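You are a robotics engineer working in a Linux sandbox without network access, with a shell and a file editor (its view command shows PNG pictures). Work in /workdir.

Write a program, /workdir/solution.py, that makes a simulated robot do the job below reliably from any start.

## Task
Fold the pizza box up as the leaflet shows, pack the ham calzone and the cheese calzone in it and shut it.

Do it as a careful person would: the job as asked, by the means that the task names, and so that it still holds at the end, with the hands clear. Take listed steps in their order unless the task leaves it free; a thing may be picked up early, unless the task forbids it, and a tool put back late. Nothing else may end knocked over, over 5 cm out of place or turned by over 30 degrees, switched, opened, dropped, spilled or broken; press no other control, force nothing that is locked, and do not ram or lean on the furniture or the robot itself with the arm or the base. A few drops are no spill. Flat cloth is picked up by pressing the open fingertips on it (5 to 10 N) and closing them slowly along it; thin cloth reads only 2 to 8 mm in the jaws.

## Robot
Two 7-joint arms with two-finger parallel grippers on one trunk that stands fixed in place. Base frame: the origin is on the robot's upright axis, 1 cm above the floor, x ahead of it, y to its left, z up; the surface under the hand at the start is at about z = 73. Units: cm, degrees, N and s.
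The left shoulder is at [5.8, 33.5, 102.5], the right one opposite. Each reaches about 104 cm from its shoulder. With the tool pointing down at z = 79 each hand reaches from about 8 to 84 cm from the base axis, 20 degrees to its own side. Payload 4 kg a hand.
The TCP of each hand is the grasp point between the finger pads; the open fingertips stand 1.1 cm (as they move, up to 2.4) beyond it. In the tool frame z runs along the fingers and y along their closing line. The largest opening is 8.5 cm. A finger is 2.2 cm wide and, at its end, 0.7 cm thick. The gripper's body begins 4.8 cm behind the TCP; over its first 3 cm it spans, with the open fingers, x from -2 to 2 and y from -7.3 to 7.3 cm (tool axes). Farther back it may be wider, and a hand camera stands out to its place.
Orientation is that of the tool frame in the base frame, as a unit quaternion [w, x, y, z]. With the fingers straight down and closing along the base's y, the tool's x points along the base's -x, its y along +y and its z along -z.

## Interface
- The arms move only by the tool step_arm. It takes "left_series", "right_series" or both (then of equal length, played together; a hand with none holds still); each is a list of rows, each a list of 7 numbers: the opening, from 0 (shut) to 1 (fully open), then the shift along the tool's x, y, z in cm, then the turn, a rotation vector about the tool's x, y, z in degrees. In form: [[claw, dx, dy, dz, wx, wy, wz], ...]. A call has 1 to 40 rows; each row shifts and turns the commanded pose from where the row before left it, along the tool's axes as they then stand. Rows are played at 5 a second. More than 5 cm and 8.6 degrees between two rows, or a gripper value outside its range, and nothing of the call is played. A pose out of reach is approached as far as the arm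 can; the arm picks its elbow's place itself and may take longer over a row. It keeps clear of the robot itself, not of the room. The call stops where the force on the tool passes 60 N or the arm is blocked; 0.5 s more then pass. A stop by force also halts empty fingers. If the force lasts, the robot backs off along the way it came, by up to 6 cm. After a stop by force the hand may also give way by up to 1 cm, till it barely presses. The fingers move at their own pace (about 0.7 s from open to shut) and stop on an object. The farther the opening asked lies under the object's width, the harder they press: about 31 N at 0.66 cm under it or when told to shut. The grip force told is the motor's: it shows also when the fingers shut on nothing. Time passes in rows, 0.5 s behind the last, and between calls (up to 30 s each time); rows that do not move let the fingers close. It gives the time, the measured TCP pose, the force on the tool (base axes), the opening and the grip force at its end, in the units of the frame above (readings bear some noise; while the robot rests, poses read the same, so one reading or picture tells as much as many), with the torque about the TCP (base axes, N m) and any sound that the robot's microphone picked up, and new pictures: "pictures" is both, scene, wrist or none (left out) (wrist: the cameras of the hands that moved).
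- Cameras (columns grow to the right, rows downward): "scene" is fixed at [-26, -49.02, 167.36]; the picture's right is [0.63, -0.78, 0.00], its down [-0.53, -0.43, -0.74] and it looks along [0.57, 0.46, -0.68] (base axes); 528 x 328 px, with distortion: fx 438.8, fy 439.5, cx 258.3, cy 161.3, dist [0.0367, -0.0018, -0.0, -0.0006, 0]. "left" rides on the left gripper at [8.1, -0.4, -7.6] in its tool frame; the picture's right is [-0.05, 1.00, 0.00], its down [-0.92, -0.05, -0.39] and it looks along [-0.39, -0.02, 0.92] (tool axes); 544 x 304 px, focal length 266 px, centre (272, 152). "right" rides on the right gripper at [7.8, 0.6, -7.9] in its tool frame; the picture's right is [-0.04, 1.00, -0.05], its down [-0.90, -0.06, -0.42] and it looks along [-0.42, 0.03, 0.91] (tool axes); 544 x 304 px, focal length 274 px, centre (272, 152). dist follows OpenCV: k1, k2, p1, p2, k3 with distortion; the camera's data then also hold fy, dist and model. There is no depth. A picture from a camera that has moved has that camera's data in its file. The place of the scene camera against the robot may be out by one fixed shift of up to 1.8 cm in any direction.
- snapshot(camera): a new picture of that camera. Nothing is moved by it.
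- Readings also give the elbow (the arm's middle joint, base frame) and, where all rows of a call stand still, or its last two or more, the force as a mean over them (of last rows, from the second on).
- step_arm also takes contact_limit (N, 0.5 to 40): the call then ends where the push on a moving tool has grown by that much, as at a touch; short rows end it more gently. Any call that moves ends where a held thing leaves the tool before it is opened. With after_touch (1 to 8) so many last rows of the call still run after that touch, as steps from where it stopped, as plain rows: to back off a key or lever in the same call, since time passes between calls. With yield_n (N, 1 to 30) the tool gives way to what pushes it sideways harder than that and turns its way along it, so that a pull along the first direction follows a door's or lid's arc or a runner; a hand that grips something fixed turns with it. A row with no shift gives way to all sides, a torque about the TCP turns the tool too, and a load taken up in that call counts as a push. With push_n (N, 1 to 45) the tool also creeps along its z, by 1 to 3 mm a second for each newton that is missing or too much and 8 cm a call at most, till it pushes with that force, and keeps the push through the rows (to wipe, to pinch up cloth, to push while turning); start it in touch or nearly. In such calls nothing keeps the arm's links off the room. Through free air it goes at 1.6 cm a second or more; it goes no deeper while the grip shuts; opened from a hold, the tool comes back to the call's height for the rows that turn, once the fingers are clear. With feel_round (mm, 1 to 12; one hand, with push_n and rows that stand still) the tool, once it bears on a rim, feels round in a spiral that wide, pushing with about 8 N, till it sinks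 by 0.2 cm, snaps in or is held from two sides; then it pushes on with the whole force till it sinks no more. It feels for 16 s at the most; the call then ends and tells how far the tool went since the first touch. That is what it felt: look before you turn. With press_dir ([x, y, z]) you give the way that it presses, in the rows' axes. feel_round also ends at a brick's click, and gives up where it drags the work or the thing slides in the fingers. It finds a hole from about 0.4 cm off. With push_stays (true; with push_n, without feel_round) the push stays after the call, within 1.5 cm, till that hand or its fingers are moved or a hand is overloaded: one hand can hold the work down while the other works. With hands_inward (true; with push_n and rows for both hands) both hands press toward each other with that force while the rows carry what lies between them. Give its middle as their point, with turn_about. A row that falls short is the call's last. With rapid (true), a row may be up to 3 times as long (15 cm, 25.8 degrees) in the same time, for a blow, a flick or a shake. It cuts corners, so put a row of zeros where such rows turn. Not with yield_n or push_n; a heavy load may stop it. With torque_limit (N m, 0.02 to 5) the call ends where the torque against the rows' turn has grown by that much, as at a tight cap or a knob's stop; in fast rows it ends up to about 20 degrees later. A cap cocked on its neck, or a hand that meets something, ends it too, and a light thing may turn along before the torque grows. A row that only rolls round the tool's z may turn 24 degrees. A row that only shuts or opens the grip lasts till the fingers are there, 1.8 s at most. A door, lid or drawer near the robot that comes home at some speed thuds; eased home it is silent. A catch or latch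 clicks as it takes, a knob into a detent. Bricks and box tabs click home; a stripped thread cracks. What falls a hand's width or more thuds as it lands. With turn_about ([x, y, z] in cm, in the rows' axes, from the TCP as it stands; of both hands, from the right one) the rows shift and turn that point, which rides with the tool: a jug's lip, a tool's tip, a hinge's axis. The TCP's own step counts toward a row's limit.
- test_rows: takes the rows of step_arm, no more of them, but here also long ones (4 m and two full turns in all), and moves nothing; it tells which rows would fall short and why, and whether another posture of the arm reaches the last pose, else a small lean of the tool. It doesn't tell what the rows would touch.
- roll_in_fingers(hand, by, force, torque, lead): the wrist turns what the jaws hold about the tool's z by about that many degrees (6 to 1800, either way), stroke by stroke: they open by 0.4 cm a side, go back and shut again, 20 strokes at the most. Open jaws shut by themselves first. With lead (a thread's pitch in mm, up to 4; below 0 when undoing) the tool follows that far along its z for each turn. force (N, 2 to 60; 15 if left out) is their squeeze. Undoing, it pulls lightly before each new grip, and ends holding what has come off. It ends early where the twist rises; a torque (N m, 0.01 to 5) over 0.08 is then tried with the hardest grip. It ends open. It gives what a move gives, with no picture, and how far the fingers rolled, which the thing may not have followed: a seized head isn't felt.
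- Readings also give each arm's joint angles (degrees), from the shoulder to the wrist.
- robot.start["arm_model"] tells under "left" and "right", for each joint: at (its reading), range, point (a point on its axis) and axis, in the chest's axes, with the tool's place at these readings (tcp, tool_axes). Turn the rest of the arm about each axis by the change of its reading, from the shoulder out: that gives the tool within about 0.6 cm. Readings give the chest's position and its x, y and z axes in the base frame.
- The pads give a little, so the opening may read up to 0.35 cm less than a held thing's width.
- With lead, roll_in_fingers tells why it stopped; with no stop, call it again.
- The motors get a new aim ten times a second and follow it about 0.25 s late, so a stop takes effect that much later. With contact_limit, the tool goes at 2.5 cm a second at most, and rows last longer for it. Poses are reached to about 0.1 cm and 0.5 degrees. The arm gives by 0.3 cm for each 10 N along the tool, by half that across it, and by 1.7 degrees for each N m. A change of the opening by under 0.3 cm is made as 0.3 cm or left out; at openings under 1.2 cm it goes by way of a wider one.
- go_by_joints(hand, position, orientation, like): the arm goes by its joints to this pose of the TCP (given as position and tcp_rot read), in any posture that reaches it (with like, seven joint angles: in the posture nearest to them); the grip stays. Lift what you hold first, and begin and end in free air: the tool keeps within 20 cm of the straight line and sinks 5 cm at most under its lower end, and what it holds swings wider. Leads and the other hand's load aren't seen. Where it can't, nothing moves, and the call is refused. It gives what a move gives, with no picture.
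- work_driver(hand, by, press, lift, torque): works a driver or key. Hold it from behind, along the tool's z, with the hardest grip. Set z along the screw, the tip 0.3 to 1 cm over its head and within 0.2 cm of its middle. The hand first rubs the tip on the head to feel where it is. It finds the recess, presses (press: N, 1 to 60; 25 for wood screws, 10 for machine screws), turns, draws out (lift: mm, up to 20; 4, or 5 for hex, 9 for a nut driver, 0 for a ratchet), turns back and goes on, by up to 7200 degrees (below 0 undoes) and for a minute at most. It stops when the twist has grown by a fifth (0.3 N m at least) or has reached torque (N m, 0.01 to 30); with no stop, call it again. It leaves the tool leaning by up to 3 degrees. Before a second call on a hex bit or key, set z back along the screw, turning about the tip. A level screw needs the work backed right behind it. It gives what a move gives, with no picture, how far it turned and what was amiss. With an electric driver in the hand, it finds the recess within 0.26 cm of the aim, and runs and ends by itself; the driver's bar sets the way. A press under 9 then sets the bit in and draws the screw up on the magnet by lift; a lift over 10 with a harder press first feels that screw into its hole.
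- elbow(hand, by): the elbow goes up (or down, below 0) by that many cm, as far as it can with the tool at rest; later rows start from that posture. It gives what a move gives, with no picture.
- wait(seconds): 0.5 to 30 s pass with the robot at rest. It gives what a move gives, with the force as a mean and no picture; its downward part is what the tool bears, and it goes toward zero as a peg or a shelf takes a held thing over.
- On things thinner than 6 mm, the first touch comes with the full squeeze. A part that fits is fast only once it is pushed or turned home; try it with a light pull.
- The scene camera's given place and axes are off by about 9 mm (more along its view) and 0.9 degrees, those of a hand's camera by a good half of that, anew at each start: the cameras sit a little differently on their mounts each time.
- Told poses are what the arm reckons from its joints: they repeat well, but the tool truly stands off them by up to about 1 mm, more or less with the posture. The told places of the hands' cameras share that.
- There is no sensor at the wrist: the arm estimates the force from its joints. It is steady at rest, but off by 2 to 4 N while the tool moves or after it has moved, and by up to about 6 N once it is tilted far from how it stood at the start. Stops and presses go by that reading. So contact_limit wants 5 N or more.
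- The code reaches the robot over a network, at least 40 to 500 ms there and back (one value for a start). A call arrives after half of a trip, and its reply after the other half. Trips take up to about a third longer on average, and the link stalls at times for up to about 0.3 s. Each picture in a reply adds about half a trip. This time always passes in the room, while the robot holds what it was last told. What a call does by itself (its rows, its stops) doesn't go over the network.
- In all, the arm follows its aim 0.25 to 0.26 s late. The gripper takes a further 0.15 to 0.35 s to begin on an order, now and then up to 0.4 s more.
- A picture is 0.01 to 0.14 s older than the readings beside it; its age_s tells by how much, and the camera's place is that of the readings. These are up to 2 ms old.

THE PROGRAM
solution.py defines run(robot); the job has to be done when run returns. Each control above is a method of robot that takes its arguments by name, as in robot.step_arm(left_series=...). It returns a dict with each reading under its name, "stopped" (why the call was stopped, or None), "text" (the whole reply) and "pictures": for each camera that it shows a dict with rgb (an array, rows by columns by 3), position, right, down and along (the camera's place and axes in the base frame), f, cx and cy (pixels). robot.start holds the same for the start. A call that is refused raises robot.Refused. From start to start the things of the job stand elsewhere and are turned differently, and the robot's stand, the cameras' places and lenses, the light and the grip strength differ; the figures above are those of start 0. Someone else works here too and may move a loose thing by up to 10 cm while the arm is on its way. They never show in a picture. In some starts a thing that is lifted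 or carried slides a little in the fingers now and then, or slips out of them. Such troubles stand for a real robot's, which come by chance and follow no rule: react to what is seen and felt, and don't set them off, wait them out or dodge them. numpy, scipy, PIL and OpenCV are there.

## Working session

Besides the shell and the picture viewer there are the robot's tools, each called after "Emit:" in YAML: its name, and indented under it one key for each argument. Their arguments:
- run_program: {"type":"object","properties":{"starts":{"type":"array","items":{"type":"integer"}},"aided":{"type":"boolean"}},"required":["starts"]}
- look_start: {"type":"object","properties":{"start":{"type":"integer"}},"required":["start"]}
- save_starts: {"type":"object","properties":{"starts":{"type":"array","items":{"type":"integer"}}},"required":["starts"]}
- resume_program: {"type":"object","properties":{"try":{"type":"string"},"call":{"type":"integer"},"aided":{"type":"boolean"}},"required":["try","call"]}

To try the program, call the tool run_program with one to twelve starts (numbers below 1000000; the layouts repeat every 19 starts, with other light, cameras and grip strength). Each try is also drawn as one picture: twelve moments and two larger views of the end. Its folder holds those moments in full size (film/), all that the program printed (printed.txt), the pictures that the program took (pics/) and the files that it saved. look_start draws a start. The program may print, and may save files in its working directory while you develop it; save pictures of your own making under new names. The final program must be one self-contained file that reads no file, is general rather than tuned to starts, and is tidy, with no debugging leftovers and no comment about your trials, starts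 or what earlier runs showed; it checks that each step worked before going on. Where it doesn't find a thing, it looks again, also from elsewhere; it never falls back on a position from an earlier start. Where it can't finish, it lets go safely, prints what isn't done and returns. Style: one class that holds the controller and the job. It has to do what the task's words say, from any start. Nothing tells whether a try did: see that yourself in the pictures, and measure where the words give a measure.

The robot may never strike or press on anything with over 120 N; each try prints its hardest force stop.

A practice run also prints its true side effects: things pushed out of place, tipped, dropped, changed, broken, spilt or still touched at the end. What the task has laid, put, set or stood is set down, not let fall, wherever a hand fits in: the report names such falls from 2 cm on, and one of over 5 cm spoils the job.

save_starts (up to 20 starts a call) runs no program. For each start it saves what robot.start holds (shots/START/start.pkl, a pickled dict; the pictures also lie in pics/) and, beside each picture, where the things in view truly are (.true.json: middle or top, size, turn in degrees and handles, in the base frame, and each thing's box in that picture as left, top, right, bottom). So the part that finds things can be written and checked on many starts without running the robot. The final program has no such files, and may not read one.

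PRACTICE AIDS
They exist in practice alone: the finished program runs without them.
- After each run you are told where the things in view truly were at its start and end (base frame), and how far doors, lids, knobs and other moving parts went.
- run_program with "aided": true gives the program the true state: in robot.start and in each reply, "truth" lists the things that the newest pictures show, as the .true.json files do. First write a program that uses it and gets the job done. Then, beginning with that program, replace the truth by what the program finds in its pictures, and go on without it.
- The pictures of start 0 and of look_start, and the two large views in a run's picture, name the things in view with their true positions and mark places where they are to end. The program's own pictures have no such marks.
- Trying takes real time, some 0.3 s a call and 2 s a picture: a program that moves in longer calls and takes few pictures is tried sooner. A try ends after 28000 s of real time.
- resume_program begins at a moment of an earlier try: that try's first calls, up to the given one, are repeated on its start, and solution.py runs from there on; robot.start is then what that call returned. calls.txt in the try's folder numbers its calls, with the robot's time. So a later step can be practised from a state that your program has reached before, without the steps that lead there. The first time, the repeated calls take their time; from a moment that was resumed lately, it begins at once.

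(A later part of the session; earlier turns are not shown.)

```bash
cd /workdir && cat src/50_see.py src/30_box.py
```

```text
    # ---- Pictures ----

    def view(self, camera, picture=None):
        """A picture with its camera's data and a mask of where the arms are in the way."""
        picture = picture or self.robot.snapshot(camera=camera)["pictures"][camera]
        rgb = np.asarray(picture["rgb"], np.float32)
        colour = np.log(cv2.GaussianBlur(rgb, (0, 0), 0.8) + 8)
        view = SimpleNamespace(
            camera=camera, colour=colour, light=colour @ np.float32(BRIGHTER),
            place=np.array(picture["position"], float), axes=np.c_[picture["right"], picture["down"], picture["along"]],
            focus=np.array([picture["f"], picture.get("fy", picture["f"])]), dist=picture.get("dist", (0, 0)),
            centre=np.array([picture["cx"], picture["cy"]]) - 0.5, clear=np.ones(rgb.shape[:2], np.float32))
        for hand in HANDS:
            place, axes = self.pose(hand)
            jaw = self.reading[hand + "_width"] / 2
            fingers = np.array([(0, side * (jaw + y), z - jaw ** 2 / 14, r) for side in (-1, 1)
                                for y, z, r in ((0.3, 1.6, 1.4), (0.5, 0, 1.6), (1, -2, 2), (1.5, -4, 2.4))])
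            balls = np.c_[place + fingers[:, :3] @ axes.T, fingers[:, 3]]
            if hand != camera:
                balls = np.vstack([balls, np.c_[self.balls_now(hand), RADII + 0.3]])
            for *centre, radius in balls:
                ray = centre - view.place
                if ray @ view.axes[:, 2] > radius:
                    ring = turn(unit(ray), np.arange(0, 360, 30)) @ unit(np.cross(ray, view.axes[:, 0]))
                    cv2.fillPoly(view.clear, [np.int32(self.project(view, centre + radius * ring))], 0)
        return view

    def project(self, view, points):
        """The pixels of points in the base frame."""
        mount = self.mounts[view.camera]
        local = ((points - view.place) @ view.axes - mount[:3]) @ turn(mount[3:], 1)
        flat = local[..., :2] / np.maximum(local[..., 2:], 0.5)
        square = np.minimum((flat ** 2).sum(-1, keepdims=True), 2)
        return view.centre + view.focus * flat * (1 + view.dist[0] * square + view.dist[1] * square ** 2)

    @staticmethod
    def sample(view, image, pixels):
        """The image's values at a grid of pixels; NaN outside the picture and behind the arms."""
        pixels = np.float32(pixels)
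        values = cv2.remap(image, pixels, None, cv2.INTER_LINEAR)
        values[cv2.remap(view.clear, pixels, None, cv2.INTER_LINEAR) < 0.99] = np.nan
        return values

    def look(self, hands, target, distance, headings=range(0, 360, 30), retries=2):
        """Takes a picture of a point from above, with the hand and from the heading that suit best."""
        self.free_hands()
        leans, plans = [(0, 0), *product((12, 24, 36), range(0, 360, 45))], []
        turns = [attitude(heading, *lean) for heading, lean in product(headings, leans)]
        for hand in hands:
            eye, gaze = self.cameras[hand]
            poses = [(target - axes @ (eye + gaze * distance), axes) for axes in turns]
            plans.append(self.plan_solo([([pose], 20 * (1 + pose[1][2] @ gaze), None) for pose in poses], [hand]))
        plan = min(plans, key=lambda each: each.cost)
        try:
            if plan.cost < np.inf:
                self.make_way(OTHER[plan.hand], np.vstack([plan.balls, plan.balls + target - plan.poses[0][0]]), 9)
            self.take_places(plan)
        except RuntimeError as error:
            if not retries:
                raise
            self.note(error)
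            return self.look(hands, target, distance - 3, headings, retries - 1)
        return self.view(plan.hand)

    # ---- Seeing the box ----

    @staticmethod
    def first_hit(outlines, eye, targets):
        """How far toward each target, as a share of the way, a ray from the eye first meets a panel."""
        hits = np.full(len(targets), np.inf)
        for outline in outlines:
            normal = face_normal(outline)
            shares = (outline[0] - eye) @ normal / ((targets - eye) @ normal + 1e-9)
            spokes = outline - (eye + shares[:, None] * (targets - eye))[:, None]
            following = np.roll(spokes, -1, 1)
            winding = np.arctan2(np.cross(spokes, following) @ normal, (spokes * following).sum(-1)).sum(1)
            hits = np.where((abs(winding) > 3) & (shares > 0), np.minimum(hits, shares), hits)
        return hits

    def rims(self, folds):
        """Points on the panels' rims, with the way along the rim, the way out of the panel and its normal."""
        parts = []
        for outline in self.panels(folds).values():
            edges, normal = np.roll(outline, -1, 0) - outline, face_normal(outline)
            counts = np.int32(norm(edges) / 0.61)
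            edge = np.repeat(np.arange(len(outline)), counts)
            shares = np.concatenate([(np.arange(count) + 0.5) / count for count in counts])
            points, along = outline[edge] + edges[edge] * shares[:, None], unit(edges[edge])
            parts.append([points, along, np.cross(along, normal), along * 0 + normal])
        return np.concatenate(parts, 1)

    def seen_rims(self, eye, folds):
        """The rim points at which, for an eye in the box frame, white card borders on something darker.

        That is the table, a cut edge or, in some light, the foot of a wall. Returns which points they are, their
        offsets to the visible face, the way across the border from light to dark and which of them are feet.
        """
        points, along, out, normal = self.rims(folds)
        outlines, to_eye = self.panels(folds).values(), unit(eye - points)
        facing = (normal * to_eye).sum(1, keepdims=True)
        normal, across = normal * np.sign(facing), unit(np.cross(along, to_eye)) * np.sign(facing)
        lift = np.where(self.cut[:, None], normal, across) * CARD / 2
        backed = np.isfinite(self.first_hit(outlines, eye, points + lift + 0.45 * across))
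        visible = self.first_hit(outlines, eye, points + lift + 0.05 * across) > 0.98
        visible &= self.first_hit(outlines, eye, points - 0.1 * out) > 0.999
        dark_cut = self.cut & ((out * to_eye).sum(1) > 0.7) & (points[:, 2] > 1)
        steep = backed & (normal[:, 2] < 0.45)
        feet = steep & (points[:, 2] < 2 * CARD) & (folds["inner"] > 70)
        lift[steep & ~feet] *= -1
        across[steep] *= -1
        keep = visible & (abs(facing[:, 0]) > 0.08) & (dark_cut | feet | ~backed)
        return keep, lift[keep], across[keep], feet[keep]

    def contrast(self, view, folds, boxes, reach, eye):
        """For each pose of the box, by how much the picture is brighter inside its rims than outside."""
        keep, lift, across, _ = self.seen_rims(eye, folds)
        points = self.rims(folds)[0][keep] + lift
        inside, outside = (self.sample(view, view.light, self.project(
            view, self.spread(boxes, (points + side * across)[::int(reach * 2) + 1]))) for side in (-reach, reach))
        return np.nansum(np.clip(inside - outside, -0.5, 0.5) - 0.1, 1)

    def likely_poses(self, views):
        """Yields the few poses of the box, from all over the table, that suit the pictures best."""
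        boxes = np.array(list(product(range(24, 86, 2), range(-16, 56, 2), range(-180, 180, 6))), float)
        boxes = boxes[self.on_table(boxes * (1, 1, 0), 2)]
        scores = np.concatenate([sum(self.contrast(view, self.folds, part, 1.6, Z * 60) for view in views)
                                 for part in np.array_split(boxes, 10)])
        for _ in range(6):
            box = boxes[scores.argmax()]
            scores[(abs((boxes - box + 180) % 360 - 180) < (3, 3, 20)).all(1)] = -np.inf
            yield box

    def find_borders(self, view, reach):
        """Looks across each seen rim, as far as `reach`, for the fall from white card to dark."""
        eye = self.to_box(view.place)
        keep, lift, across, feet = self.seen_rims(eye, self.folds)
        points, along = self.rims(self.folds)[:2, keep]
        pixels, beside, ahead = (self.project(view, self.to_base(points + lift + step * 0.1))
                                 for step in (0, across, along))
        normals = unit(ahead - pixels) @ [[0, 1], [-1, 0]]
        scales = ((beside - pixels) * normals).sum(1) * 10
        normals, scales = normals * np.sign(scales)[:, None], np.clip(abs(scales), 1, 40)
        steps = np.arange(-40, 40.1, 0.5)
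        lines = pixels[:, None] + normals[:, None] * steps[:, None]
        light = np.mean([self.sample(view, view.light, lines + (ahead - pixels)[:, None] * k) for k in (-2, 0, 2)], 0)
        falls, drops, steps = light[:, :-6] - light[:, 6:], np.exp(light[:, 1:-5]) - np.exp(light[:, 5:-1]), steps[3:-3]
        nearness = np.exp(-(steps / (reach * scales[:, None] + 1)) ** 2)
        peaks = (drops >= np.roll(drops, 1, 1)) & (drops >= np.roll(drops, -1, 1))
        best = np.where(peaks, np.tanh(np.nan_to_num(falls) * 2) * nearness, 0).argmax(1)
        ground = self.to_base(eye + (points - eye) * eye[2] / np.maximum(eye[2] - points[:, 2:], 1))
        seen = np.isfinite(falls[:, abs(steps) < 3]).all(1)
        weights = np.clip(np.nan_to_num(falls[np.arange(len(best)), best]) * 4 - 0.3, 0, 1)
        seen &= self.on_table(ground) & ~feet | (weights > 0.5)
        pixels = pixels + normals * steps[best, None]
        return SimpleNamespace(view=view, index=np.flatnonzero(keep)[seen], lift=lift[seen], normals=normals[seen],
                               scales=scales[seen], weights=weights[seen], pixels=pixels[seen])

    def match_box(self, views, calibrate=False, table_doubt=0.0):
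        """Fits the box's pose and its folded creases to the pictures; to calibrate, also the cameras' mounts.

        Returns for each rim point that should be seen whether it was found.
        """
        creases = [name for name, angle in self.folds.items() if angle]
        locked = FOLLOWERS["inner"] if self.folds["inner"] > 70 else ()
        cameras = sorted({view.camera for view in views}) if calibrate else []
        start = np.concatenate([self.box, [self.table], [self.folds[name] for name in creases],
                                *(self.mounts[camera] for camera in cameras)])
        doubts = np.r_[2, 2, 5, table_doubt, [1 if name in locked else 4 for name in creases], [0.5] * 6 * len(cameras)]

        def misses(change):
            values = start + change * doubts
            self.box, self.table = values[:3], values[3]
            self.folds.update(zip(creases, values[4:]))
            self.mounts.update(zip(cameras, values[4 + len(creases):].reshape(-1, 6)))
            points = self.rims(self.folds)[0]
            return np.concatenate([((self.project(b.view, self.to_base(points[b.index] + b.lift)) - b.pixels)
                                    * b.normals).sum(1) / b.scales for b in borders])

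        change = np.zeros(len(start))
        for reach in (1.5, 1.0, 0.6, 0.3, 0.2):
            borders = [self.find_borders(view, reach) for view in views]
            trust = np.concatenate([b.weights for b in borders])
            nudged = np.array([misses(change + nudge) for nudge in np.eye(len(start)) / 100])
            errors = misses(change)
            slopes, step = (nudged - errors) * 100, change * 0
            slopes[[4 + i for i, name in enumerate(creases) if "ear" in name]] *= reach < 0.5
            for _ in range(8):
                weighted = slopes * trust / (1 + ((errors + step @ slopes) * 3 / reach) ** 2) / 0.15 ** 2
                spread = np.linalg.inv(weighted @ slopes.T + np.eye(len(start)))
                step = -spread @ (weighted @ errors + change)
            change = change + step
            errors = misses(change)
        return (abs(errors) < 0.2) & (trust > 0.2)

    def fit_box(self, views, credit=0, **options):
        """Fits the box and returns the share of its rim points that were found, with `credit` more counted."""
        found = self.match_box(views, **options)
        return (found.sum() + credit) / (len(found) + 5)

    def track_box(self, hands):
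        """Corrects the box's pose from the cameras of hands that hover over it."""
        box, folds = self.box, dict(self.folds)
        share = self.fit_box([self.view(hand) for hand in hands], credit=8)
        self.folds = folds
        if share < 0.45 or (abs(self.box - box) > (1.3, 1.3, 5)).any():
            self.box = box
            raise RuntimeError("the box is not where it was")

    def judge(self, view, step):
        """Keeps the believed fold angles unless the picture agrees clearly better with another outcome of a step."""
        box, spans, fits = self.box, OUTCOMES.get(step, {step: range(-45 * ("ear" in step), 96, 3)}), []
        rival = max((self.folds | dict(zip(spans, angles)) for angles in product(*spans.values())),
                    key=lambda folds: self.contrast(view, folds, box[None], 0.2, self.to_box(view.place)))
        for folds, bonus in ((self.folds, 2), (self.after(step), 1), (rival, 0)):
            self.folds = dict(folds)
            score = (self.match_box([view]) - 1 / 3).sum() + bonus
            fits.append((score, folds | {name: self.folds[name] for name in spans}))
            self.box = box
        self.folds = max(fits, key=lambda fit: fit[0])[1]

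    def find_box(self, views, guesses, steps=(), **options):
        """Keeps the best fit from some guessed poses, each with the steps judged. Returns its share of rims found."""
        table, folds, mounts, fits = self.table, self.folds, self.mounts, []
        for guess in guesses:
            self.box, self.folds, self.mounts = guess, dict(folds), dict(mounts)
            self.match_box(views, **options)
            self.folds = dict(folds)
            for step in steps:
                self.judge(views[0], step)
            judged, found = dict(self.folds), self.match_box(views, **options)
            share = found.sum() / (len(found) + 5)
            fits.append(((found - 1 / 3).sum(), share, self.box, self.table, judged, self.mounts))
            self.table, self.folds, self.mounts = table, folds, mounts
            if share > 0.8 and found.sum() > 80:
                break
        _, share, self.box, self.table, self.folds, self.mounts = max(fits, key=lambda fit: fit[0])
        return share

    def inspect(self, steps=()):
        """Looks at the box from above, finds it wherever it has gone and judges what these steps have done."""
        box, folds, lid_end = self.box, self.folds, self.panels(self.folds)["lid"][1] * (0, 1, 1)
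        locked = folds["inner"] > 70
        steps = [step for step in steps if not (locked and step in TRAY_STEPS)]
        target = self.to_base(lid_end * (0.8 if "flap" in steps else 0.5 * locked))
        nearby = box + 2.4 * np.array([0 * Y, -Y, Y, -X, X]) @ turn(Z, -box[2])
        for distance, headings, enough in ((35, range(0, 360, 30), 0.62), (50, (0, 180), 0.56), (50, (90, 270), 0.5)):
            view = self.look(HANDS, target, distance, headings)
            if self.find_box([view], chain(nearby, self.likely_poses([view])), steps) > enough:
                return view
            self.box, self.folds = box, folds
        raise RuntimeError("the box cannot be found")
    # ---- The box as a model ----

    def to_base(self, points):
        return np.asarray(points, float) @ turn(Z, self.box[2]).T + (*self.box[:2], self.table)

    def to_box(self, points):
        return (np.asarray(points, float) - (*self.box[:2], self.table)) @ turn(Z, self.box[2])

    def spread(self, boxes, points):
        """Where box points lie in the base frame for each of many poses of the box."""
        return points @ turn(Z, -boxes[..., 2]) + (boxes * (1, 1, 0) + Z * self.table)[..., None, :]

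    @staticmethod
    def panels(folds):
        """The outline of each panel in the box frame, at the middle of the card, for these fold angles."""
        front, top, inner = -HALF - WALL, -HALF - WALL - WALL_TOP, -HALF - WALL - WALL_TOP - INNER_WALL
        back, edge = HALF + WALL, HALF + WALL

        def mirrored(*half):
            return list(half) + [(-x, y) for x, y in reversed(half)]

        # name: parent, a point on the crease, the way out from it, outline
        parts = {
            "floor": (None, None, None, mirrored((HALF, -HALF), (HALF, HALF))),
            "front": ("floor", (0, -HALF), -Y, mirrored((HALF, -HALF), (HALF, front))),
            "top": ("front", (0, front), -Y, mirrored((7.3, front), (7.3, top))),
            "inner": ("top", (0, top), -Y, mirrored((7.3, top), (7.1, inner), (5.8, inner), (5.6, inner - 0.27),
                                                    (2.7, inner - 0.27), (2.5, inner))),
            "back": ("floor", (0, HALF), Y, mirrored((HALF, HALF), (HALF, back))),
            "lid": ("back", (0, back), Y, mirrored((LID_HALF, back), (LID_HALF, LID_END))),
            "flap": ("lid", (0, LID_END), Y, mirrored((6.7, LID_END), (5.5, LID_END + FLAP)))}
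        for sx in (-1, 1):
            side = [(HALF, -EAR_CREASE), (edge, -EAR_CREASE), (edge, EAR_CREASE), (HALF, EAR_CREASE)]
            wing = [(LID_HALF, 12.4), (8.5, 12.9), (9.6, 14.0), (10.3, 15.2), (LID_HALF + WING, 16.3),
                    (LID_HALF + WING, 24.2), (LID_HALF, 25.4)]
            parts[f"side{sx}"] = "floor", (sx * HALF, 0), sx * X, np.array(side) * (sx, 1)
            parts[f"wing{sx}"] = "lid", (sx * LID_HALF, 0), sx * X, np.array(wing) * (sx, 1)
            for sy, end in ((-1, EAR_CREASE + FRONT_EAR), (1, EAR_CREASE + BACK_EAR)):
                ear = [(7.8, EAR_CREASE), (7.8, end), (10.8, end), (11.8, end - 2), (11.8, EAR_CREASE)]
                parts[f"ear{sx}{sy}"] = f"side{sx}", (0, sy * EAR_CREASE), sy * Y, np.array(ear) * (sx, sy)
        outlines = {}
        for name, (_, _, _, outline) in parts.items():
            points, link = np.c_[outline, np.full(len(outline), CARD / 2)], name
            while link != "floor":
                parent, crease, out, _ = parts[link]
                pivot = np.r_[crease, CARD / 2]
                points, link = (points - pivot) @ turn(np.cross(out, Z), folds[link]).T + pivot, parent
            outlines[name] = points
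        return outlines

    def card_points(self, folds):
        """Points on the rims of the panels that stand off the table."""
        points = np.vstack([along_line(outline, 1.2) for outline in self.panels(folds).values()])
        return points[points[:, 2] > 1.5]

    def finger(self, point, axes, facing=(0, 0, 0)):
        """The pose that puts the shut fingers' tip on a box point: its lowest rim, or the one toward `facing`."""
        lead = axes.T @ (facing - Z / 2)
        rim = np.clip(lead[:2] * 8, -1, 1) * TIP_CORNER
        axes = turn(Z, self.box[2]) @ axes
        return self.to_base(point) - axes @ (*rim, TIP), axes

    def jaws(self, point, axes, width):
        """The pose and opening that put the middle between the open fingertips on a box point."""
        tip = TIP + 5.715 * (np.sqrt(1 - (width / 11.43 - 0.103) ** 2) - 0.9947)
        axes = turn(Z, self.box[2]) @ axes
        return self.to_base(point) - axes[:, 2] * tip, axes, width

    # ---- Planning: a stroke is a list of key poses, with a cost and a tag that names it ----

    def pin_choices(self, spots, folds):
        """Poses that put the lowest corner of the shut fingers on a spot (x, y, z, cost) and keep off raised card.

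        A corner would slip off the top of a wall, so there the fingers bear with a whole edge. Each pose comes after
        one from which the hand descends to it.
        """
        leans, on_wall = [(0, 0), *product((14, 26, 38), range(0, 360, 30))], spots[0][2] > WALL
        choices = [(heading + lean[1] * on_wall, lean)
                   for heading, lean in product(range(0, 360, 90 if on_wall else 45), leans)]
        axes = np.array([attitude(heading, *lean) for heading, lean in choices])
        corners = np.c_[np.clip(-8 * axes[:, 2, :2], -1, 1) * TIP_CORNER, np.full(len(axes), TIP)]
        spots = np.repeat(np.array(spots, float), len(axes), 0)
        copies = len(spots) // len(axes)
        places = spots[:, :3] - np.tile(np.einsum("nij,nj->ni", axes, corners), (copies, 1))
        costs = spots[:, 3] + np.tile([(lean / 30) ** 2 for _, (lean, _) in choices], copies)
        axes = np.tile(axes, (copies, 1, 1))
        balls = places[:, None] + HAND_BALLS[:, :3] @ np.swapaxes(axes, 1, 2)
        card = np.vstack([self.card_points(each) for each in folds])
        keep = self.gap(balls, card, 0.9, first=2 * on_wall) > 0
        keep &= self.on_table(self.to_base(spots[:, :3]), 1.5)
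        places, axes = self.to_base(places[keep]), turn(Z, self.box[2]) @ axes[keep]
        return np.stack([places + Z * 8, places], 1), np.stack([axes, axes], 1), costs[keep]

    @staticmethod
    def stacked(strokes):
        places, axes = (np.array([[pose[part] for pose in poses] for poses, _, _ in strokes]) for part in (0, 1))
        return places, axes, [cost for _, cost, _ in strokes]

    def plan_solo(self, strokes, hands=HANDS):
        """Picks the hand and the stroke that suit each other best."""
        best = SimpleNamespace(cost=np.inf)
        for hand in hands if strokes else ():
            work = self.postures(hand, *self.stacked(strokes))
            if len(work.costs) and work.costs[0] < best.cost:
                poses, _, tag = strokes[work.index[0]]
                best = SimpleNamespace(cost=work.costs[0], hand=hand, poses=poses, tag=tag, swivel=work.swivels[0],
                                       balls=work.balls[0], pin=None, joints={hand: work.joints[0]})
        return best

    def pick_pin(self, pins, hold, stroke_balls, limit=np.inf):
        """The best of the holder's postures that leaves room for a stroke of the other arm, or None."""
        alive = np.arange(min(np.searchsorted(hold.costs, limit), 1200))
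        gaps = np.full(len(alive), 99.0)
        for balls in stroke_balls[::-1]:
            gaps = np.minimum(gaps, self.gap(hold.balls[alive, 1], balls, RADII))
            alive, gaps = alive[gaps > 0.3], gaps[gaps > 0.3]
        arm = stroke_balls[:, WRIST_BALL:]
        arms = self.gap(hold.balls[alive, 1], arm.reshape(-1, 3), np.tile(RADII[WRIST_BALL:], len(arm)), WRIST_BALL)
        costs = hold.costs[alive] + np.maximum(0, 2.5 - gaps) + np.maximum(0, 3 - arms / 3) ** 2
        if costs.min(initial=np.inf) >= limit:
            return None
        best = alive[costs.argmin()]
        poses = list(zip(pins[0][hold.index[best]], pins[1][hold.index[best]]))
        return SimpleNamespace(cost=costs.min(), poses=poses, swivel=hold.swivels[best], balls=hold.balls[best],
                               joints=hold.joints[best])

    def plan_pair(self, strokes, pins, alone=0):
        """Picks a hand, a stroke and a pin for the other hand. The first `alone` poses are passed without the pin."""
        best = SimpleNamespace(cost=np.inf)
        for hand in HANDS if strokes else ():
            work = self.postures(hand, *self.stacked(strokes))
            if not len(work.costs) or work.costs[0] > best.cost:
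                continue
            places, axes, costs = pins
            strain = np.maximum(norm((places - self.shoulder[OTHER[hand]])[:, 1, :2]) - PIN_REACH + 2, 0) / 4
            hold = self.postures(OTHER[hand], places, axes, costs + strain)
            for i, cost in enumerate(work.costs):
                pin = self.pick_pin(pins, hold, work.balls[i, alone:], best.cost - cost)
                if pin:
                    poses, _, tag = strokes[work.index[i]]
                    best = SimpleNamespace(
                        cost=cost + pin.cost, hand=hand, poses=poses, tag=tag, swivel=work.swivels[i],
                        balls=work.balls[i], pin=pin, joints={hand: work.joints[i], OTHER[hand]: pin.joints})
        return best

    def take_places(self, plan):
        """Brings the working hand to where its stroke begins, after the other has pinned the box if that is planned."""
        if plan.cost == np.inf:
            raise RuntimeError("the work is out of reach")
        self.sought = plan.joints
        if plan.pin:
            holder, (hover, pose) = OTHER[plan.hand], plan.pin.poses
            self.travel(holder, hover, plan.pin.swivel, plan.pin.balls)
            self.track_box([holder])
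            self.pin(holder, *pose)
        self.travel(plan.hand, plan.poses[0][:2], plan.swivel, plan.balls)
```

```bash
cd /workdir && cat src/20_motion.py; cat dev/f.sh dev/res.sh dev/full.py; ls runs | tail -12
```

```text
    # ---- Moving the hands ----

    def pose(self, hand):
        w, x, y, z = self.reading[hand + "_tcp_rot"]
        return np.array(self.reading[hand + "_position"], float), Rotation.from_quat([x, y, z, w]).as_matrix()

    def force(self, hand):
        return np.array(self.reading[hand + "_wrist_force"], float)

    def rows(self, hand, poses, pace):
        """Rows that lead in straight lines through poses (place, axes and maybe opening), at most `pace` cm each."""
        rows = []
        for goal, goal_axes, *opening in poses:
            (place, axes), width = self.aim[hand], self.opening[hand]
            widen = opening[0] - width if opening else 0
            spin = Rotation.from_matrix(axes.T @ goal_axes).as_rotvec(degrees=True)
            count = int(np.ceil(max(1, norm(goal - place) / pace, abs(widen) / pace, norm(spin) / 8)))
            for step in range(count):
                shift = (axes @ turn(spin, step / count)).T @ (goal - place)
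                claw = np.clip((width + widen * (step + 1) / count) / JAW_STROKE, 0, 1)
                rows.append([claw, *(shift / count), *(spin / count)])
            self.aim[hand], self.opening[hand] = (goal, goal_axes), width + widen
        return np.array(rows).tolist()

    def glide(self, hand, poses=(), pace=3.0, rest=0, **options):
        """Moves through the poses and rests for some rows. Returns False where a touch or a slip ended the move."""
        if len(poses):
            balls = self.balls_along(hand, poses)
            for gaps in self.gap(balls, self.balls_now(OTHER[hand]), RADII), self.room_gap(balls):
                if gaps.min() < min(gaps[0] - 0.3, -0.7):
                    raise RuntimeError(f"the {hand} arm has no room for its move")
        rows = self.rows(hand, poses, pace)
        rows += self.rows(hand, [self.aim[hand]] * rest, pace)
        for first in range(0, len(rows), 40):
            self.reading = self.robot.step_arm(**{hand + "_series": rows[first:first + 40]}, **options)
            self.clicks += (self.reading.get("heard") or "").count("click")
            stop = self.reading["stopped"]
            if stop:
                self.aim = {each: self.pose(each) for each in HANDS}
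                touched = "as much as was asked" in stop or "blocked" in stop and "push_n" in options
                if touched or "left the tool" in stop:
                    return False
                raise RuntimeError(stop)
        if any("out of reach" in key for key in self.reading):
            goal, self.aim[hand] = self.aim[hand][0], self.pose(hand)
            if norm(goal - self.aim[hand][0]) > 1.5:
                raise RuntimeError(f"the {hand} arm falls short")
        return True

    def stroke(self, hand, poses, pace=0.5, rest=0, limit=40):
        """Moves slowly through poses on the card, and gives up where the push grows by `limit`."""
        if not self.glide(hand, poses, pace, rest, contact_limit=limit):
            if "left the tool" not in self.reading["stopped"]:
                raise RuntimeError(f"something is in the {hand} hand's way")
            if self.opening[hand] > 0:
                self.opening[hand] = self.reading[hand + "_width"]
            nearest = np.argmin([norm(pose[0] - self.aim[hand][0]) for pose in poses])
            self.stroke(hand, poses[nearest:], pace, rest, limit)

    def descend(self, hand, *poses):
        """Comes down through poses that ought to be free."""
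        self.stroke(hand, poses, limit=12)

    def touches(self, hand, pose, pace):
        """Feels its way toward a pose. Returns whether something stopped it twice at the same place."""
        short = np.inf
        while not self.glide(hand, [pose], pace, contact_limit=5):
            short, before = norm(pose[0] - self.aim[hand][0]), short
            if short > before - 0.12:
                return True
        return False

    def set_jaws(self, hand, width):
        if abs(width - self.opening[hand]) > 0.05:
            self.opening[hand] = float(np.clip(width, 0, JAW_STROKE))
            any(self.glide(hand, rest=2) for _ in range(3))

    def give(self, hand):
        """The matrix that tells how far the fingertips give way under a force."""
        places, axes, _ = self.place_arm(hand, self.posture(hand)[0] + np.eye(5, 7, -1))
        tips = places + TIP * axes[..., 2]
        levers = np.degrees(tips[1:] - tips[0])
        return JOINT_GIVE * levers.T @ levers + TIP_GIVE * np.eye(3)

    def pin(self, hand, place, axes):
        """Comes down on the card at this pose and keeps pressing it straight on the table, as hard as the arm can."""
        force = PIN_FORCE * min(1, (PIN_REACH / norm((place + TIP * axes[:, 2] - self.shoulder[hand])[:2])) ** 2)
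        give = self.give(hand)
        up = unit(give @ Z)
        self.descend(hand, (place + up * 0.8, axes))
        idle, load, press = self.force(hand), np.zeros(3), dict(push_stays=True, press_dir=(axes.T @ -up).tolist())
        for _ in range(6):
            if norm(load[:2]) < 6 and self.force(hand)[2] > 0.9 * force:
                break
            eased = [(self.aim[hand][0] + give[:, :2] @ load[:2], axes)] if load[2] > 10 else []
            if not self.glide(hand, eased, pace=0.4, rest=2 if eased else 6, push_n=force * up[2], **press):
                force *= 0.8
            load = self.force(hand) - idle
        self.relief = place + up * 0.8 - self.aim[hand][0] + give[:, 2] * load[2]
        self.pinning, self.aim[hand] = hand, self.pose(hand)
        if load[2] < force / 2:
            raise RuntimeError("the holding hand does not bear on the box")

    def unpin(self):
        """Takes the holding hand's push back the way it was built up, so that the box is not dragged."""
        hand, self.pinning = self.pinning, None
        if hand:
            place, axes = self.aim[hand] = self.pose(hand)
            self.glide(hand, [(place + self.relief, axes), (place + self.relief + Z, axes)], pace=0.8)
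            self.aim[hand] = self.pose(hand)

    def rise(self, hand, height=8):
        """Lifts the fingertips to this height over the table, straight up or along the tool, as there is more room."""
        place, axes = self.pose(hand)
        missing = self.table + height - (place + TIP * axes[:, 2])[2]
        if missing > 1.2:
            ways = [[(place + way * missing * part, axes) for part in (0.5, 1)] for way in (Z, axes[:, 2] / axes[2, 2])]
            balls = np.array([self.balls_along(hand, way)[1:] for way in ways])
            gaps = np.minimum(self.gap(balls, self.balls_now(OTHER[hand]), RADII), self.room_gap(balls))
            best = np.minimum(gaps.min(1), 1.5).argmax()
            self.stand_aside(OTHER[hand], balls[best], 0)
            self.glide(hand, ways[best][-1:])

    def let_go(self):
        """Opens the jaws a little from what they hold; a calzone is first set down."""
        hand = self.gripping
        if hand:
            place, axes = self.pose(hand)
            drop = (place + TIP * axes[:, 2])[2] - self.table - BOARD
            if self.opening[hand] > 3 and drop > 1.5:
                self.touches(hand, (place - Z * drop, axes), 0.4)
            self.gripping = None
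            self.set_jaws(hand, max(self.reading[hand + "_width"] + 0.9, 2.5))

    def withdraw(self, hand):
        """Lifts the hand clear and shuts it; where it catches card in shutting, it lets go and tries higher up."""
        for height in (12, 20) if self.opening[hand] else (8, 20):
            self.rise(hand, height)
            self.set_jaws(hand, 0)
            if self.reading[hand + "_width"] < 0.12:
                return
            self.set_jaws(hand, 2.5)
        raise RuntimeError(f"the {hand} hand does not come free")

    def free_hands(self):
        """Takes both hands off the work, last the one that holds it down or else the lower one."""
        self.let_go()
        if self.pinning:
            with suppress(RuntimeError):
                self.rise(OTHER[self.pinning])
        self.unpin()
        for hand in sorted(HANDS, key=lambda each: -self.pose(each)[0][2]):
            self.withdraw(hand)

    # ---- The arms' postures and what they may hit ----

    def solve_arm(self, hand, places, axes, swivels):
        """Joint angles and elbows for tool poses, with the elbow swung to the left by `swivels`."""
        shoulder = self.shoulder[hand]
        reach = places - WRIST_TO_TCP * axes[..., 2] - shoulder
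        span, ahead = norm(reach)[..., None], unit(reach)
        up = unit(Z - ahead * ahead[..., 2:])
        foot = np.minimum((UPPER_ARM ** 2 - FOREARM ** 2 + span ** 2) / (2 * span), UPPER_ARM - 1e-3)
        aside = up * cos(swivels)[..., None] + np.cross(up, ahead) * sin(swivels)[..., None]
        upper = foot * ahead + np.sqrt(UPPER_ARM ** 2 - foot ** 2) * aside
        u, f = unit(upper), unit(reach - upper)
        hinge = unit(np.cross(u, f))
        wrist = np.stack([np.cross(hinge, f), hinge, f], -2) @ axes
        joints = np.degrees(np.stack([
            np.arctan2(u[..., 1], u[..., 0]), np.arccos(u[..., 2]),
            np.arctan2(hinge[..., 2], -np.cross(hinge, u)[..., 2]), np.arccos(np.clip((u * f).sum(-1), -1, 1)),
            np.arctan2(wrist[..., 1, 2], wrist[..., 0, 2]), np.arccos(np.clip(wrist[..., 2, 2], -1, 1)),
            np.arctan2(-wrist[..., 2, 1], wrist[..., 2, 0])], -1))
        flipped = joints * [1, 1, 1, 1, 1, -1, 1] + [0, 0, 0, 0, 180, 0, 180]
        joints = np.where(abs(joints[..., 4:5]) > 100, flipped, joints)
        return (joints * JOINT_SENSE[hand] + 180) % 360 - 180, shoulder + upper

    def place_arm(self, hand, joints):
        """Tool poses and elbows for joint angles."""
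        q = np.moveaxis(joints * JOINT_SENSE[hand], -1, 0)
        upper = turn(Z, q[0]) @ turn(Y, q[1]) @ turn(Z, q[2])
        fore = upper @ turn(Y, q[3])
        axes = fore @ turn(Z, q[4]) @ turn(Y, q[5]) @ turn(Z, q[6] + 180)
        elbows = self.shoulder[hand] + UPPER_ARM * upper[..., 2]
        return elbows + FOREARM * fore[..., 2] + WRIST_TO_TCP * axes[..., 2], axes, elbows

    def posture(self, hand):
        """The model's joint angles and swivel that match the readings."""
        swivels = np.arange(-100.0, 101)
        joints, elbows = self.solve_arm(hand, *self.pose(hand), swivels)
        best = norm(elbows - self.reading[hand + "_elbow"]).argmin()
        read = np.array(self.reading[hand + "_joint angles"])
        twins = np.array([joints[best], joints[best] * [1, 1, 1, 1, 1, -1, 1] + [0, 0, 0, 0, 180, 0, 180]])
        offsets = (twins - read + 180) % 360 - 180
        return read + offsets[norm(offsets).argmin()], swivels[best]

    def balls(self, hand, places, axes, elbows):
        """Centres of the balls that cover the hand and the arm."""
        gripper = places[..., None, :] + HAND_BALLS[:, :3] @ np.swapaxes(axes, -1, -2)
        wrists, elbows = (places - WRIST_TO_TCP * axes[..., 2])[..., None, :], elbows[..., None, :]
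        fore = wrists + (elbows - wrists) * np.linspace(0.2, 1, 5)[:, None]
        upper = elbows + (self.shoulder[hand] - elbows) * np.linspace(0.2, 0.6, 3)[:, None]
        return np.concatenate([np.broadcast_to(gripper, fore.shape[:-2] + gripper.shape[-2:]), fore, upper], -2)

    def balls_now(self, hand):
        return self.balls(hand, *self.pose(hand), np.array(self.reading[hand + "_elbow"]))

    def follow(self, hand, places, axes, swivels):
        """Joint angles and elbows along strokes (..., key poses, ...); the elbow swings to spare the joints."""
        keys = []
        for pose in zip(np.moveaxis(places, -2, 0), np.moveaxis(axes, -3, 0)):
            if keys:
                joints, nudged = (self.solve_arm(hand, *pose, swivels + nudge)[0] for nudge in (0, 1))
                slope, change = (np.array([nudged - joints, joints - keys[-1][0]]) + 90) % 180 - 90
                swivels = swivels - np.clip((slope * change).sum(-1) / (slope ** 2).sum(-1), -30, 30)
            keys.append(self.solve_arm(hand, *pose, swivels))
        return [np.stack(part, -2) for part in zip(*keys)]

    def balls_along(self, hand, poses):
        places, axes = (np.array([pose[part] for pose in (self.pose(hand), *poses)]) for part in (0, 1))
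        return self.balls(hand, places, axes, self.follow(hand, places, axes, self.posture(hand)[1])[1])

    @staticmethod
    def gap(balls, others, other_radii, first=0):
        """Least distance from each set of an arm's balls (from the `first` on) to some other balls."""
        radii, balls = RADII[first:balls.shape[-2]], balls[..., first:, :]
        squares = (balls ** 2).sum(-1)[..., None] + (others ** 2).sum(-1) - 2 * balls @ others.T
        return ((np.sqrt(np.maximum(squares, 0)) - other_radii).min(-1, initial=99) - radii).min(-1)

    def distance(self, points, kind=""):
        """How far each point is from the nearest obstacle of a kind; obstacles are bounded by planes."""
        gaps = np.full(points.shape[:-1], 99.0)
        for name, planes in self.obstacles.items():
            if kind in name:
                gaps = np.minimum(gaps, (points @ planes[:, :3].T - planes[:, 3]).max(-1))
        return gaps

    def room_gap(self, balls):
        """Least distance from each set of an arm's balls to the room. Fingers may touch the table and loose food."""
        things = (self.distance(balls) - ROOM_RADII)[..., 2 if self.loose else 0:]
        return np.minimum(things.min(-1), (balls[..., 2] - self.table - RADII)[..., 4:].min(-1))

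    def postures(self, hand, places, axes, costs):
        """The usable postures for candidate strokes (n, key poses, ...), cheapest first."""
        index, swivels = np.repeat(np.arange(len(places)), len(SWIVELS)), np.tile(SWIVELS, len(places))
        joints, elbows = self.follow(hand, places[index], axes[index], swivels)
        slack = np.minimum((JOINT_LIMIT - abs(joints)).min((1, 2)), joints[..., 3].min(1) - 24)
        keep = (slack > 0) & (abs(np.diff(joints, axis=1)) < 90).all((1, 2))
        index, swivels, joints, elbows, slack = index[keep], swivels[keep], joints[keep], elbows[keep], slack[keep]
        balls = self.balls(hand, places[index], axes[index], elbows)
        gaps = self.room_gap(balls).min(1)
        costs = (np.asarray(costs)[index] + (swivels / 45) ** 2 + np.maximum(0, 1 - slack / 15)
                 + np.maximum(0, 2 - gaps / 2) + np.maximum(0, 2 - abs(joints[..., 5]).min(1) / 10)
                 + abs(joints[:, 0] - self.reading[hand + "_joint angles"]).max(1) / 150)
        for sought in self.shunned:
            costs += 2 * (abs(joints[:, 0] - sought.get(hand, np.inf)).max(1) < 30)
        order = [i for i in costs.argsort() if gaps[i] > 0.5]
        return SimpleNamespace(index=index[order], swivels=swivels[order], joints=joints[order, 0],
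                               balls=balls[order], costs=costs[order])

    def free_spots(self, hand):
        """Poses in free air where the hand may wait or pass, and the usable postures for them, nearest first."""
        place, axes = self.pose(hand)
        spots = [(self.shoulder[hand] * (1, 1, 0) + (x, y, self.table + z), attitude(angle)) for x, y, z, angle in
                 product(range(16, 60, 8), range(-32, 33, 8), (14, 24, 34, 44), (bearing(axes[:, 0]), -60, 0, 60))]
        places, turns = (np.array(part)[:, None] for part in zip(*spots))
        return spots, self.postures(hand, places, turns, norm(places[:, 0] - place) / 15)

    def vias(self, hand, pose, swivel, start, goal):
        """Yields joint angles to pass on the way to a pose: first ones near the two ends, then any in free air."""
        def by_detour(choices):
            return choices[(abs(choices - start).max(1) + abs(choices - goal).max(1)).argsort(kind="stable")]

        near = []
        for (place, axes), swung, other_end in (self.pose(hand), self.posture(hand)[1], goal), (pose, swivel, start):
            home = unit((self.shoulder[hand] - place) * (1, 1, 0))
            shifts = np.array([Z * rise + home * back for rise, back in product((0, 5, 12, 20), (0, 7, 16))])
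            lifted = self.solve_arm(hand, place + shifts, axes, np.array(swung))[0]
            near += [*lifted[1:], *(np.r_[joints[:6], other_end[6]] for joints in lifted)]
        yield from [goal, *by_detour(np.array(near))] * 2
        yield from [*by_detour(self.free_spots(hand)[1].joints[::5])] * 2

    def route(self, hand, pose, swivel):
        """A chain of joint angles that leads to a pose without touching anything; empty if none is found.

        Chains grow from both ends until two of them meet, and then needless links are left out.
        """
        start, goal = self.posture(hand)[0], self.solve_arm(hand, *pose, np.array(swivel))[0]
        others, card = self.balls_now(OTHER[hand]), self.to_base(self.card_points(self.folds))

        def gaps(joints):
            balls = self.balls(hand, *self.place_arm(hand, joints))
            return np.stack([self.room_gap(balls) - 1.5, self.gap(balls, others, RADII) - 1.5,
                             self.gap(balls, card, 1.0), balls[..., 0, 2] - self.table - 5,
                             (JOINT_LIMIT + 5 - abs(joints)).min(-1), joints[..., 3] - 15], -1)

        def clear(a, b):
            return (gaps(np.linspace(a, b, int(abs(b - a).max() / 2) + 3)) > least).all()

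        def link(tree, via):
            nearest = sorted(tree, key=lambda way: abs(way[-1] - via).max())[:6]
            return next(([*way, via] for way in tree[:1] + nearest if clear(way[-1], via)), None)

        at_start, at_goal = gaps(np.array([start, goal]))
        least, trees = np.minimum(np.minimum(at_start, np.maximum(at_goal, -1.2)) - 0.3, 0), ([[start]], [[goal]])
        for via in self.vias(hand, pose, swivel, start, goal) if clear(goal, goal) else ():
            out, back = (link(tree, via) for tree in trees) if clear(via, via) else (None, None)
            if out and back:
                way = [start]
                while way[-1] is not goal:
                    way.append(next(joints for joints in back + out[::-1] if clear(way[-1], joints)))
                return way[1:]
            if out or back:
                trees[not out].append(out or back)
        return []

    def try_travel(self, hand, pose, swivel):
        """Takes the hand through free air to a pose. Returns whether there was a way."""
        way = self.route(hand, pose, swivel)
        for before, joints in zip([self.posture(hand)[0], *way], way):
            if not self.swing(hand, joints):
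                self.swing(hand, before)
                raise RuntimeError(f"the {hand} arm met something on its way")
        return bool(way)

    def swing(self, hand, joints):
        """Goes straight to these joint angles, if need be by rows. Returns False where the arm met something."""
        places, turns, _ = self.place_arm(hand, np.linspace(self.posture(hand)[0], joints, 9)[1:])
        try:
            self.reading = self.robot.go_by_joints(
                hand=hand, position=places[-1].tolist(), like=joints.tolist(),
                orientation=np.roll(Rotation.from_matrix(turns[-1]).as_quat(), 1).tolist())
        except self.robot.Refused:
            self.glide(hand, list(zip(places, turns)))
        self.aim[hand] = places[-1], turns[-1]
        if self.reading["stopped"]:
            self.aim = {each: self.pose(each) for each in HANDS}
        return not self.reading["stopped"] and not any(hand in key and "leant" in key for key in self.reading)

    def stand_aside(self, hand, keep_clear, margin):
        """Parks the hand if it is within `margin` of some postures of the other arm. Returns whether it is clear."""
        others, radii = keep_clear.reshape(-1, 3), np.tile(RADII, len(keep_clear))
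        if hand in (self.pinning, self.gripping) or self.gap(self.balls_now(hand), others, radii) > margin:
            return True
        spots, found = self.free_spots(hand)
        gaps = np.minimum(self.gap(found.balls[:, 0], others, radii),
                          self.gap(found.balls[:, 0], self.balls_now(OTHER[hand]), RADII) + 1)
        costs = found.costs + np.maximum(12 - gaps, 0) * (margin + 2) / 8
        best = [i for i in costs.argsort() if gaps[i] > 3][:25]
        return any(self.try_travel(hand, spots[found.index[i]], found.swivels[i]) for i in best)

    def make_way(self, hand, keep_clear, margin):
        """Has the hand stand aside; where the other hand hems it in, that one goes first."""
        if not self.stand_aside(hand, keep_clear, margin):
            self.stand_aside(OTHER[hand], self.balls_now(hand)[None], 12)
            if not self.stand_aside(hand, keep_clear, margin):
                raise RuntimeError(f"the {hand} hand finds no room to stand aside")

    def travel(self, hand, pose, swivel, stroke_balls):
        """Takes the hand to the pose where a stroke begins; the other hand makes way unless it holds the box."""
        self.make_way(OTHER[hand], stroke_balls, 1.5)
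        if not self.try_travel(hand, pose, swivel):
            self.make_way(OTHER[hand], np.vstack([stroke_balls, [self.balls_now(hand)]]), 9)
            if not self.try_travel(hand, pose, swivel):
                raise RuntimeError(f"the {hand} hand finds no free way")

f () 
{ 
    awk -v a=$2 -v b=$3 '{n=($1=="inspect"||$1=="track"||$1=="!!")?$2:$1} n+0>=a && n+0<=b' runs/$1/all.txt | grep -v "snap t=None  #  $" | sed "s/{'stopped': 'stopped in //; s/the force on the tool changed by as much as was asked.*/TOUCH/; s/  */ /g; s/\[ /[/g; s/ \]/]/g; s/t=[0-9.None]* //; s/gaps [^#]*//" | cut -c1-${4:-150}
}
#!/bin/bash
# res.sh RUN CALL LOUD PATIENCE: build a solution that carries on from a saved state
cd /workdir; (echo "LOUD=${3:-0}; PAT=${4:-0}"; cat dev/rest.py) > /tmp/rest.py; python3 dev/mk.py /tmp/rest.py runs/$1/state$2.pkl

def main(robot):
    s=Shadow(robot); s.patience=5
    s.do_job(); log('DONE',s.robot.n,s.reading['t'],s.ferr(['back','lid','flap']))
090_start218
091_start211
092_start219
092_start220
092_start221
092_start222
092_start223
092_start224
092_start225
092_start226
092_start227
092_start230
```

```bash
cd /workdir && ls runs/092_start223 runs/092_start223/pics | head -80; sed -n 150,230p runs/092_start223/calls.txt | cut -c1-170; cat dev/shadow.py 2>/dev/null | head -150; ls dev
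```

```text
runs/092_start223:
calls.txt
film
film.png
pics
printed.txt
solution.py

runs/092_start223/pics:
000_left.json
000_left.png
000_right.json
000_right.png
000_scene.json
000_scene.png
005_left.json
005_left.png
008_left.json
008_left.png
011_left.json
011_left.png
015_right.json
015_right.png
019_left.json
019_left.png
027_right.json
027_right.png
034_left.json
034_left.png
035_right.json
035_right.png
054_left.json
054_left.png
058_left.json
058_left.png
061_left.json
061_left.png
072_left.json
072_left.png
074_left.json
074_left.png
079_left.json
079_left.png
080_right.json
080_right.png
100_left.json
100_left.png
104_left.json
104_left.png
107_left.json
107_left.png
111_left.json
111_left.png
112_right.json
112_right.png
121_right.json
121_right.png
126_left.json
126_left.png
127_right.json
127_right.png
135_right.json
135_right.png
141_left.json
141_left.png
142_right.json
142_right.png
151_right.json
151_right.png
157_left.json
157_left.png
158_right.json
158_right.png
167_left.json
167_left.png
170_left.json
170_left.png
172_left.json
172_left.png
182_left.json
150 452.7 s step_arm
151 454.7 s step_arm
152 458.2 s go_by_joints
153 458.5 s snapshot
154 458.9 s snapshot
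155 462.9 s step_arm
156 466.1 s step_arm
157 471.7 s step_arm
158 475.6 s step_arm
159 480.2 s step_arm
160 485.7 s step_arm
161 489.8 s step_arm
162 494.4 s step_arm
163 499.7 s step_arm
164 503.7 s step_arm
165 508.3 s step_arm
166 511.7 s step_arm
167 518.1 s step_arm
168 522.0 s step_arm
169 523.8 s step_arm
170 525.2 s step_arm
171 529.3 s go_by_joints
172 531.3 s go_by_joints
173 531.6 s snapshot
174 536.1 s go_by_joints
175 536.4 s snapshot
176 540.6 s step_arm
177 542.6 s step_arm
178 548.8 s go_by_joints
179 549.1 s snapshot
180 549.6 s snapshot
181 552.3 s step_arm
182 561.1 s step_arm
183 563.6 s step_arm
184 569.4 s step_arm
185 572.0 s step_arm
186 573.7 s step_arm
187 575.8 s step_arm
188 577.7 s step_arm
189 579.4 s step_arm
190 581.3 s step_arm
191 582.7 s step_arm
192 585.9 s go_by_joints
193 588.0 s go_by_joints
194 588.3 s snapshot
195 594.1 s go_by_joints
196 594.6 s snapshot
197 602.6 s go_by_joints
198 602.9 s snapshot
199 605.2 s step_arm
200 609.0 s step_arm
201 610.8 s step_arm
202 615.6 s step_arm
203 617.2 s step_arm
204 619.0 s step_arm
205 620.6 s step_arm
206 622.6 s go_by_joints
207 623.0 s snapshot
208 626.4 s go_by_joints
209 630.0 s go_by_joints
210 630.3 s snapshot
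211 634.6 s step_arm
212 636.6 s step_arm
213 638.0 s step_arm
214 641.7 s go_by_joints
215 642.0 s snapshot
216 642.5 s snapshot
217 651.8 s step_arm
218 659.6 s step_arm
219 668.5 s step_arm
220 677.3 s step_arm
221 679.0 s step_arm
222 681.8 s step_arm
223 682.9 s step_arm
224 685.0 s step_arm
225 686.2 s step_arm
226 688.0 s step_arm
227 689.4 s step_arm
228 693.1 s go_by_joints
229 695.9 s go_by_joints
230 696.2 s snapshot
base0.py
base1.py
bench.py
brief.py
cal.pkl
cal.py
cal2.py
col.py
comp.py
core.py
core087.py
core088.py
dbg.py
e1.py
ed.py
ev.py
f.sh
fake.py
feas.py
feas2.py
feas2.sh
feas3.py
feas4.py
first.py
full.py
insp.py
judge2.py
jumps.py
kin.py
last.sh
lg.sh
lifts.py
logs.sh
miss.py
mk.py
mont.py
off.py
pack_aided.py
pins.py
py
rebuild.py
res.sh
rest.py
rt.py
seg.py
sv.py
tops.py
tr.py
vis.py
x1.py
x2.py
x3.py
```

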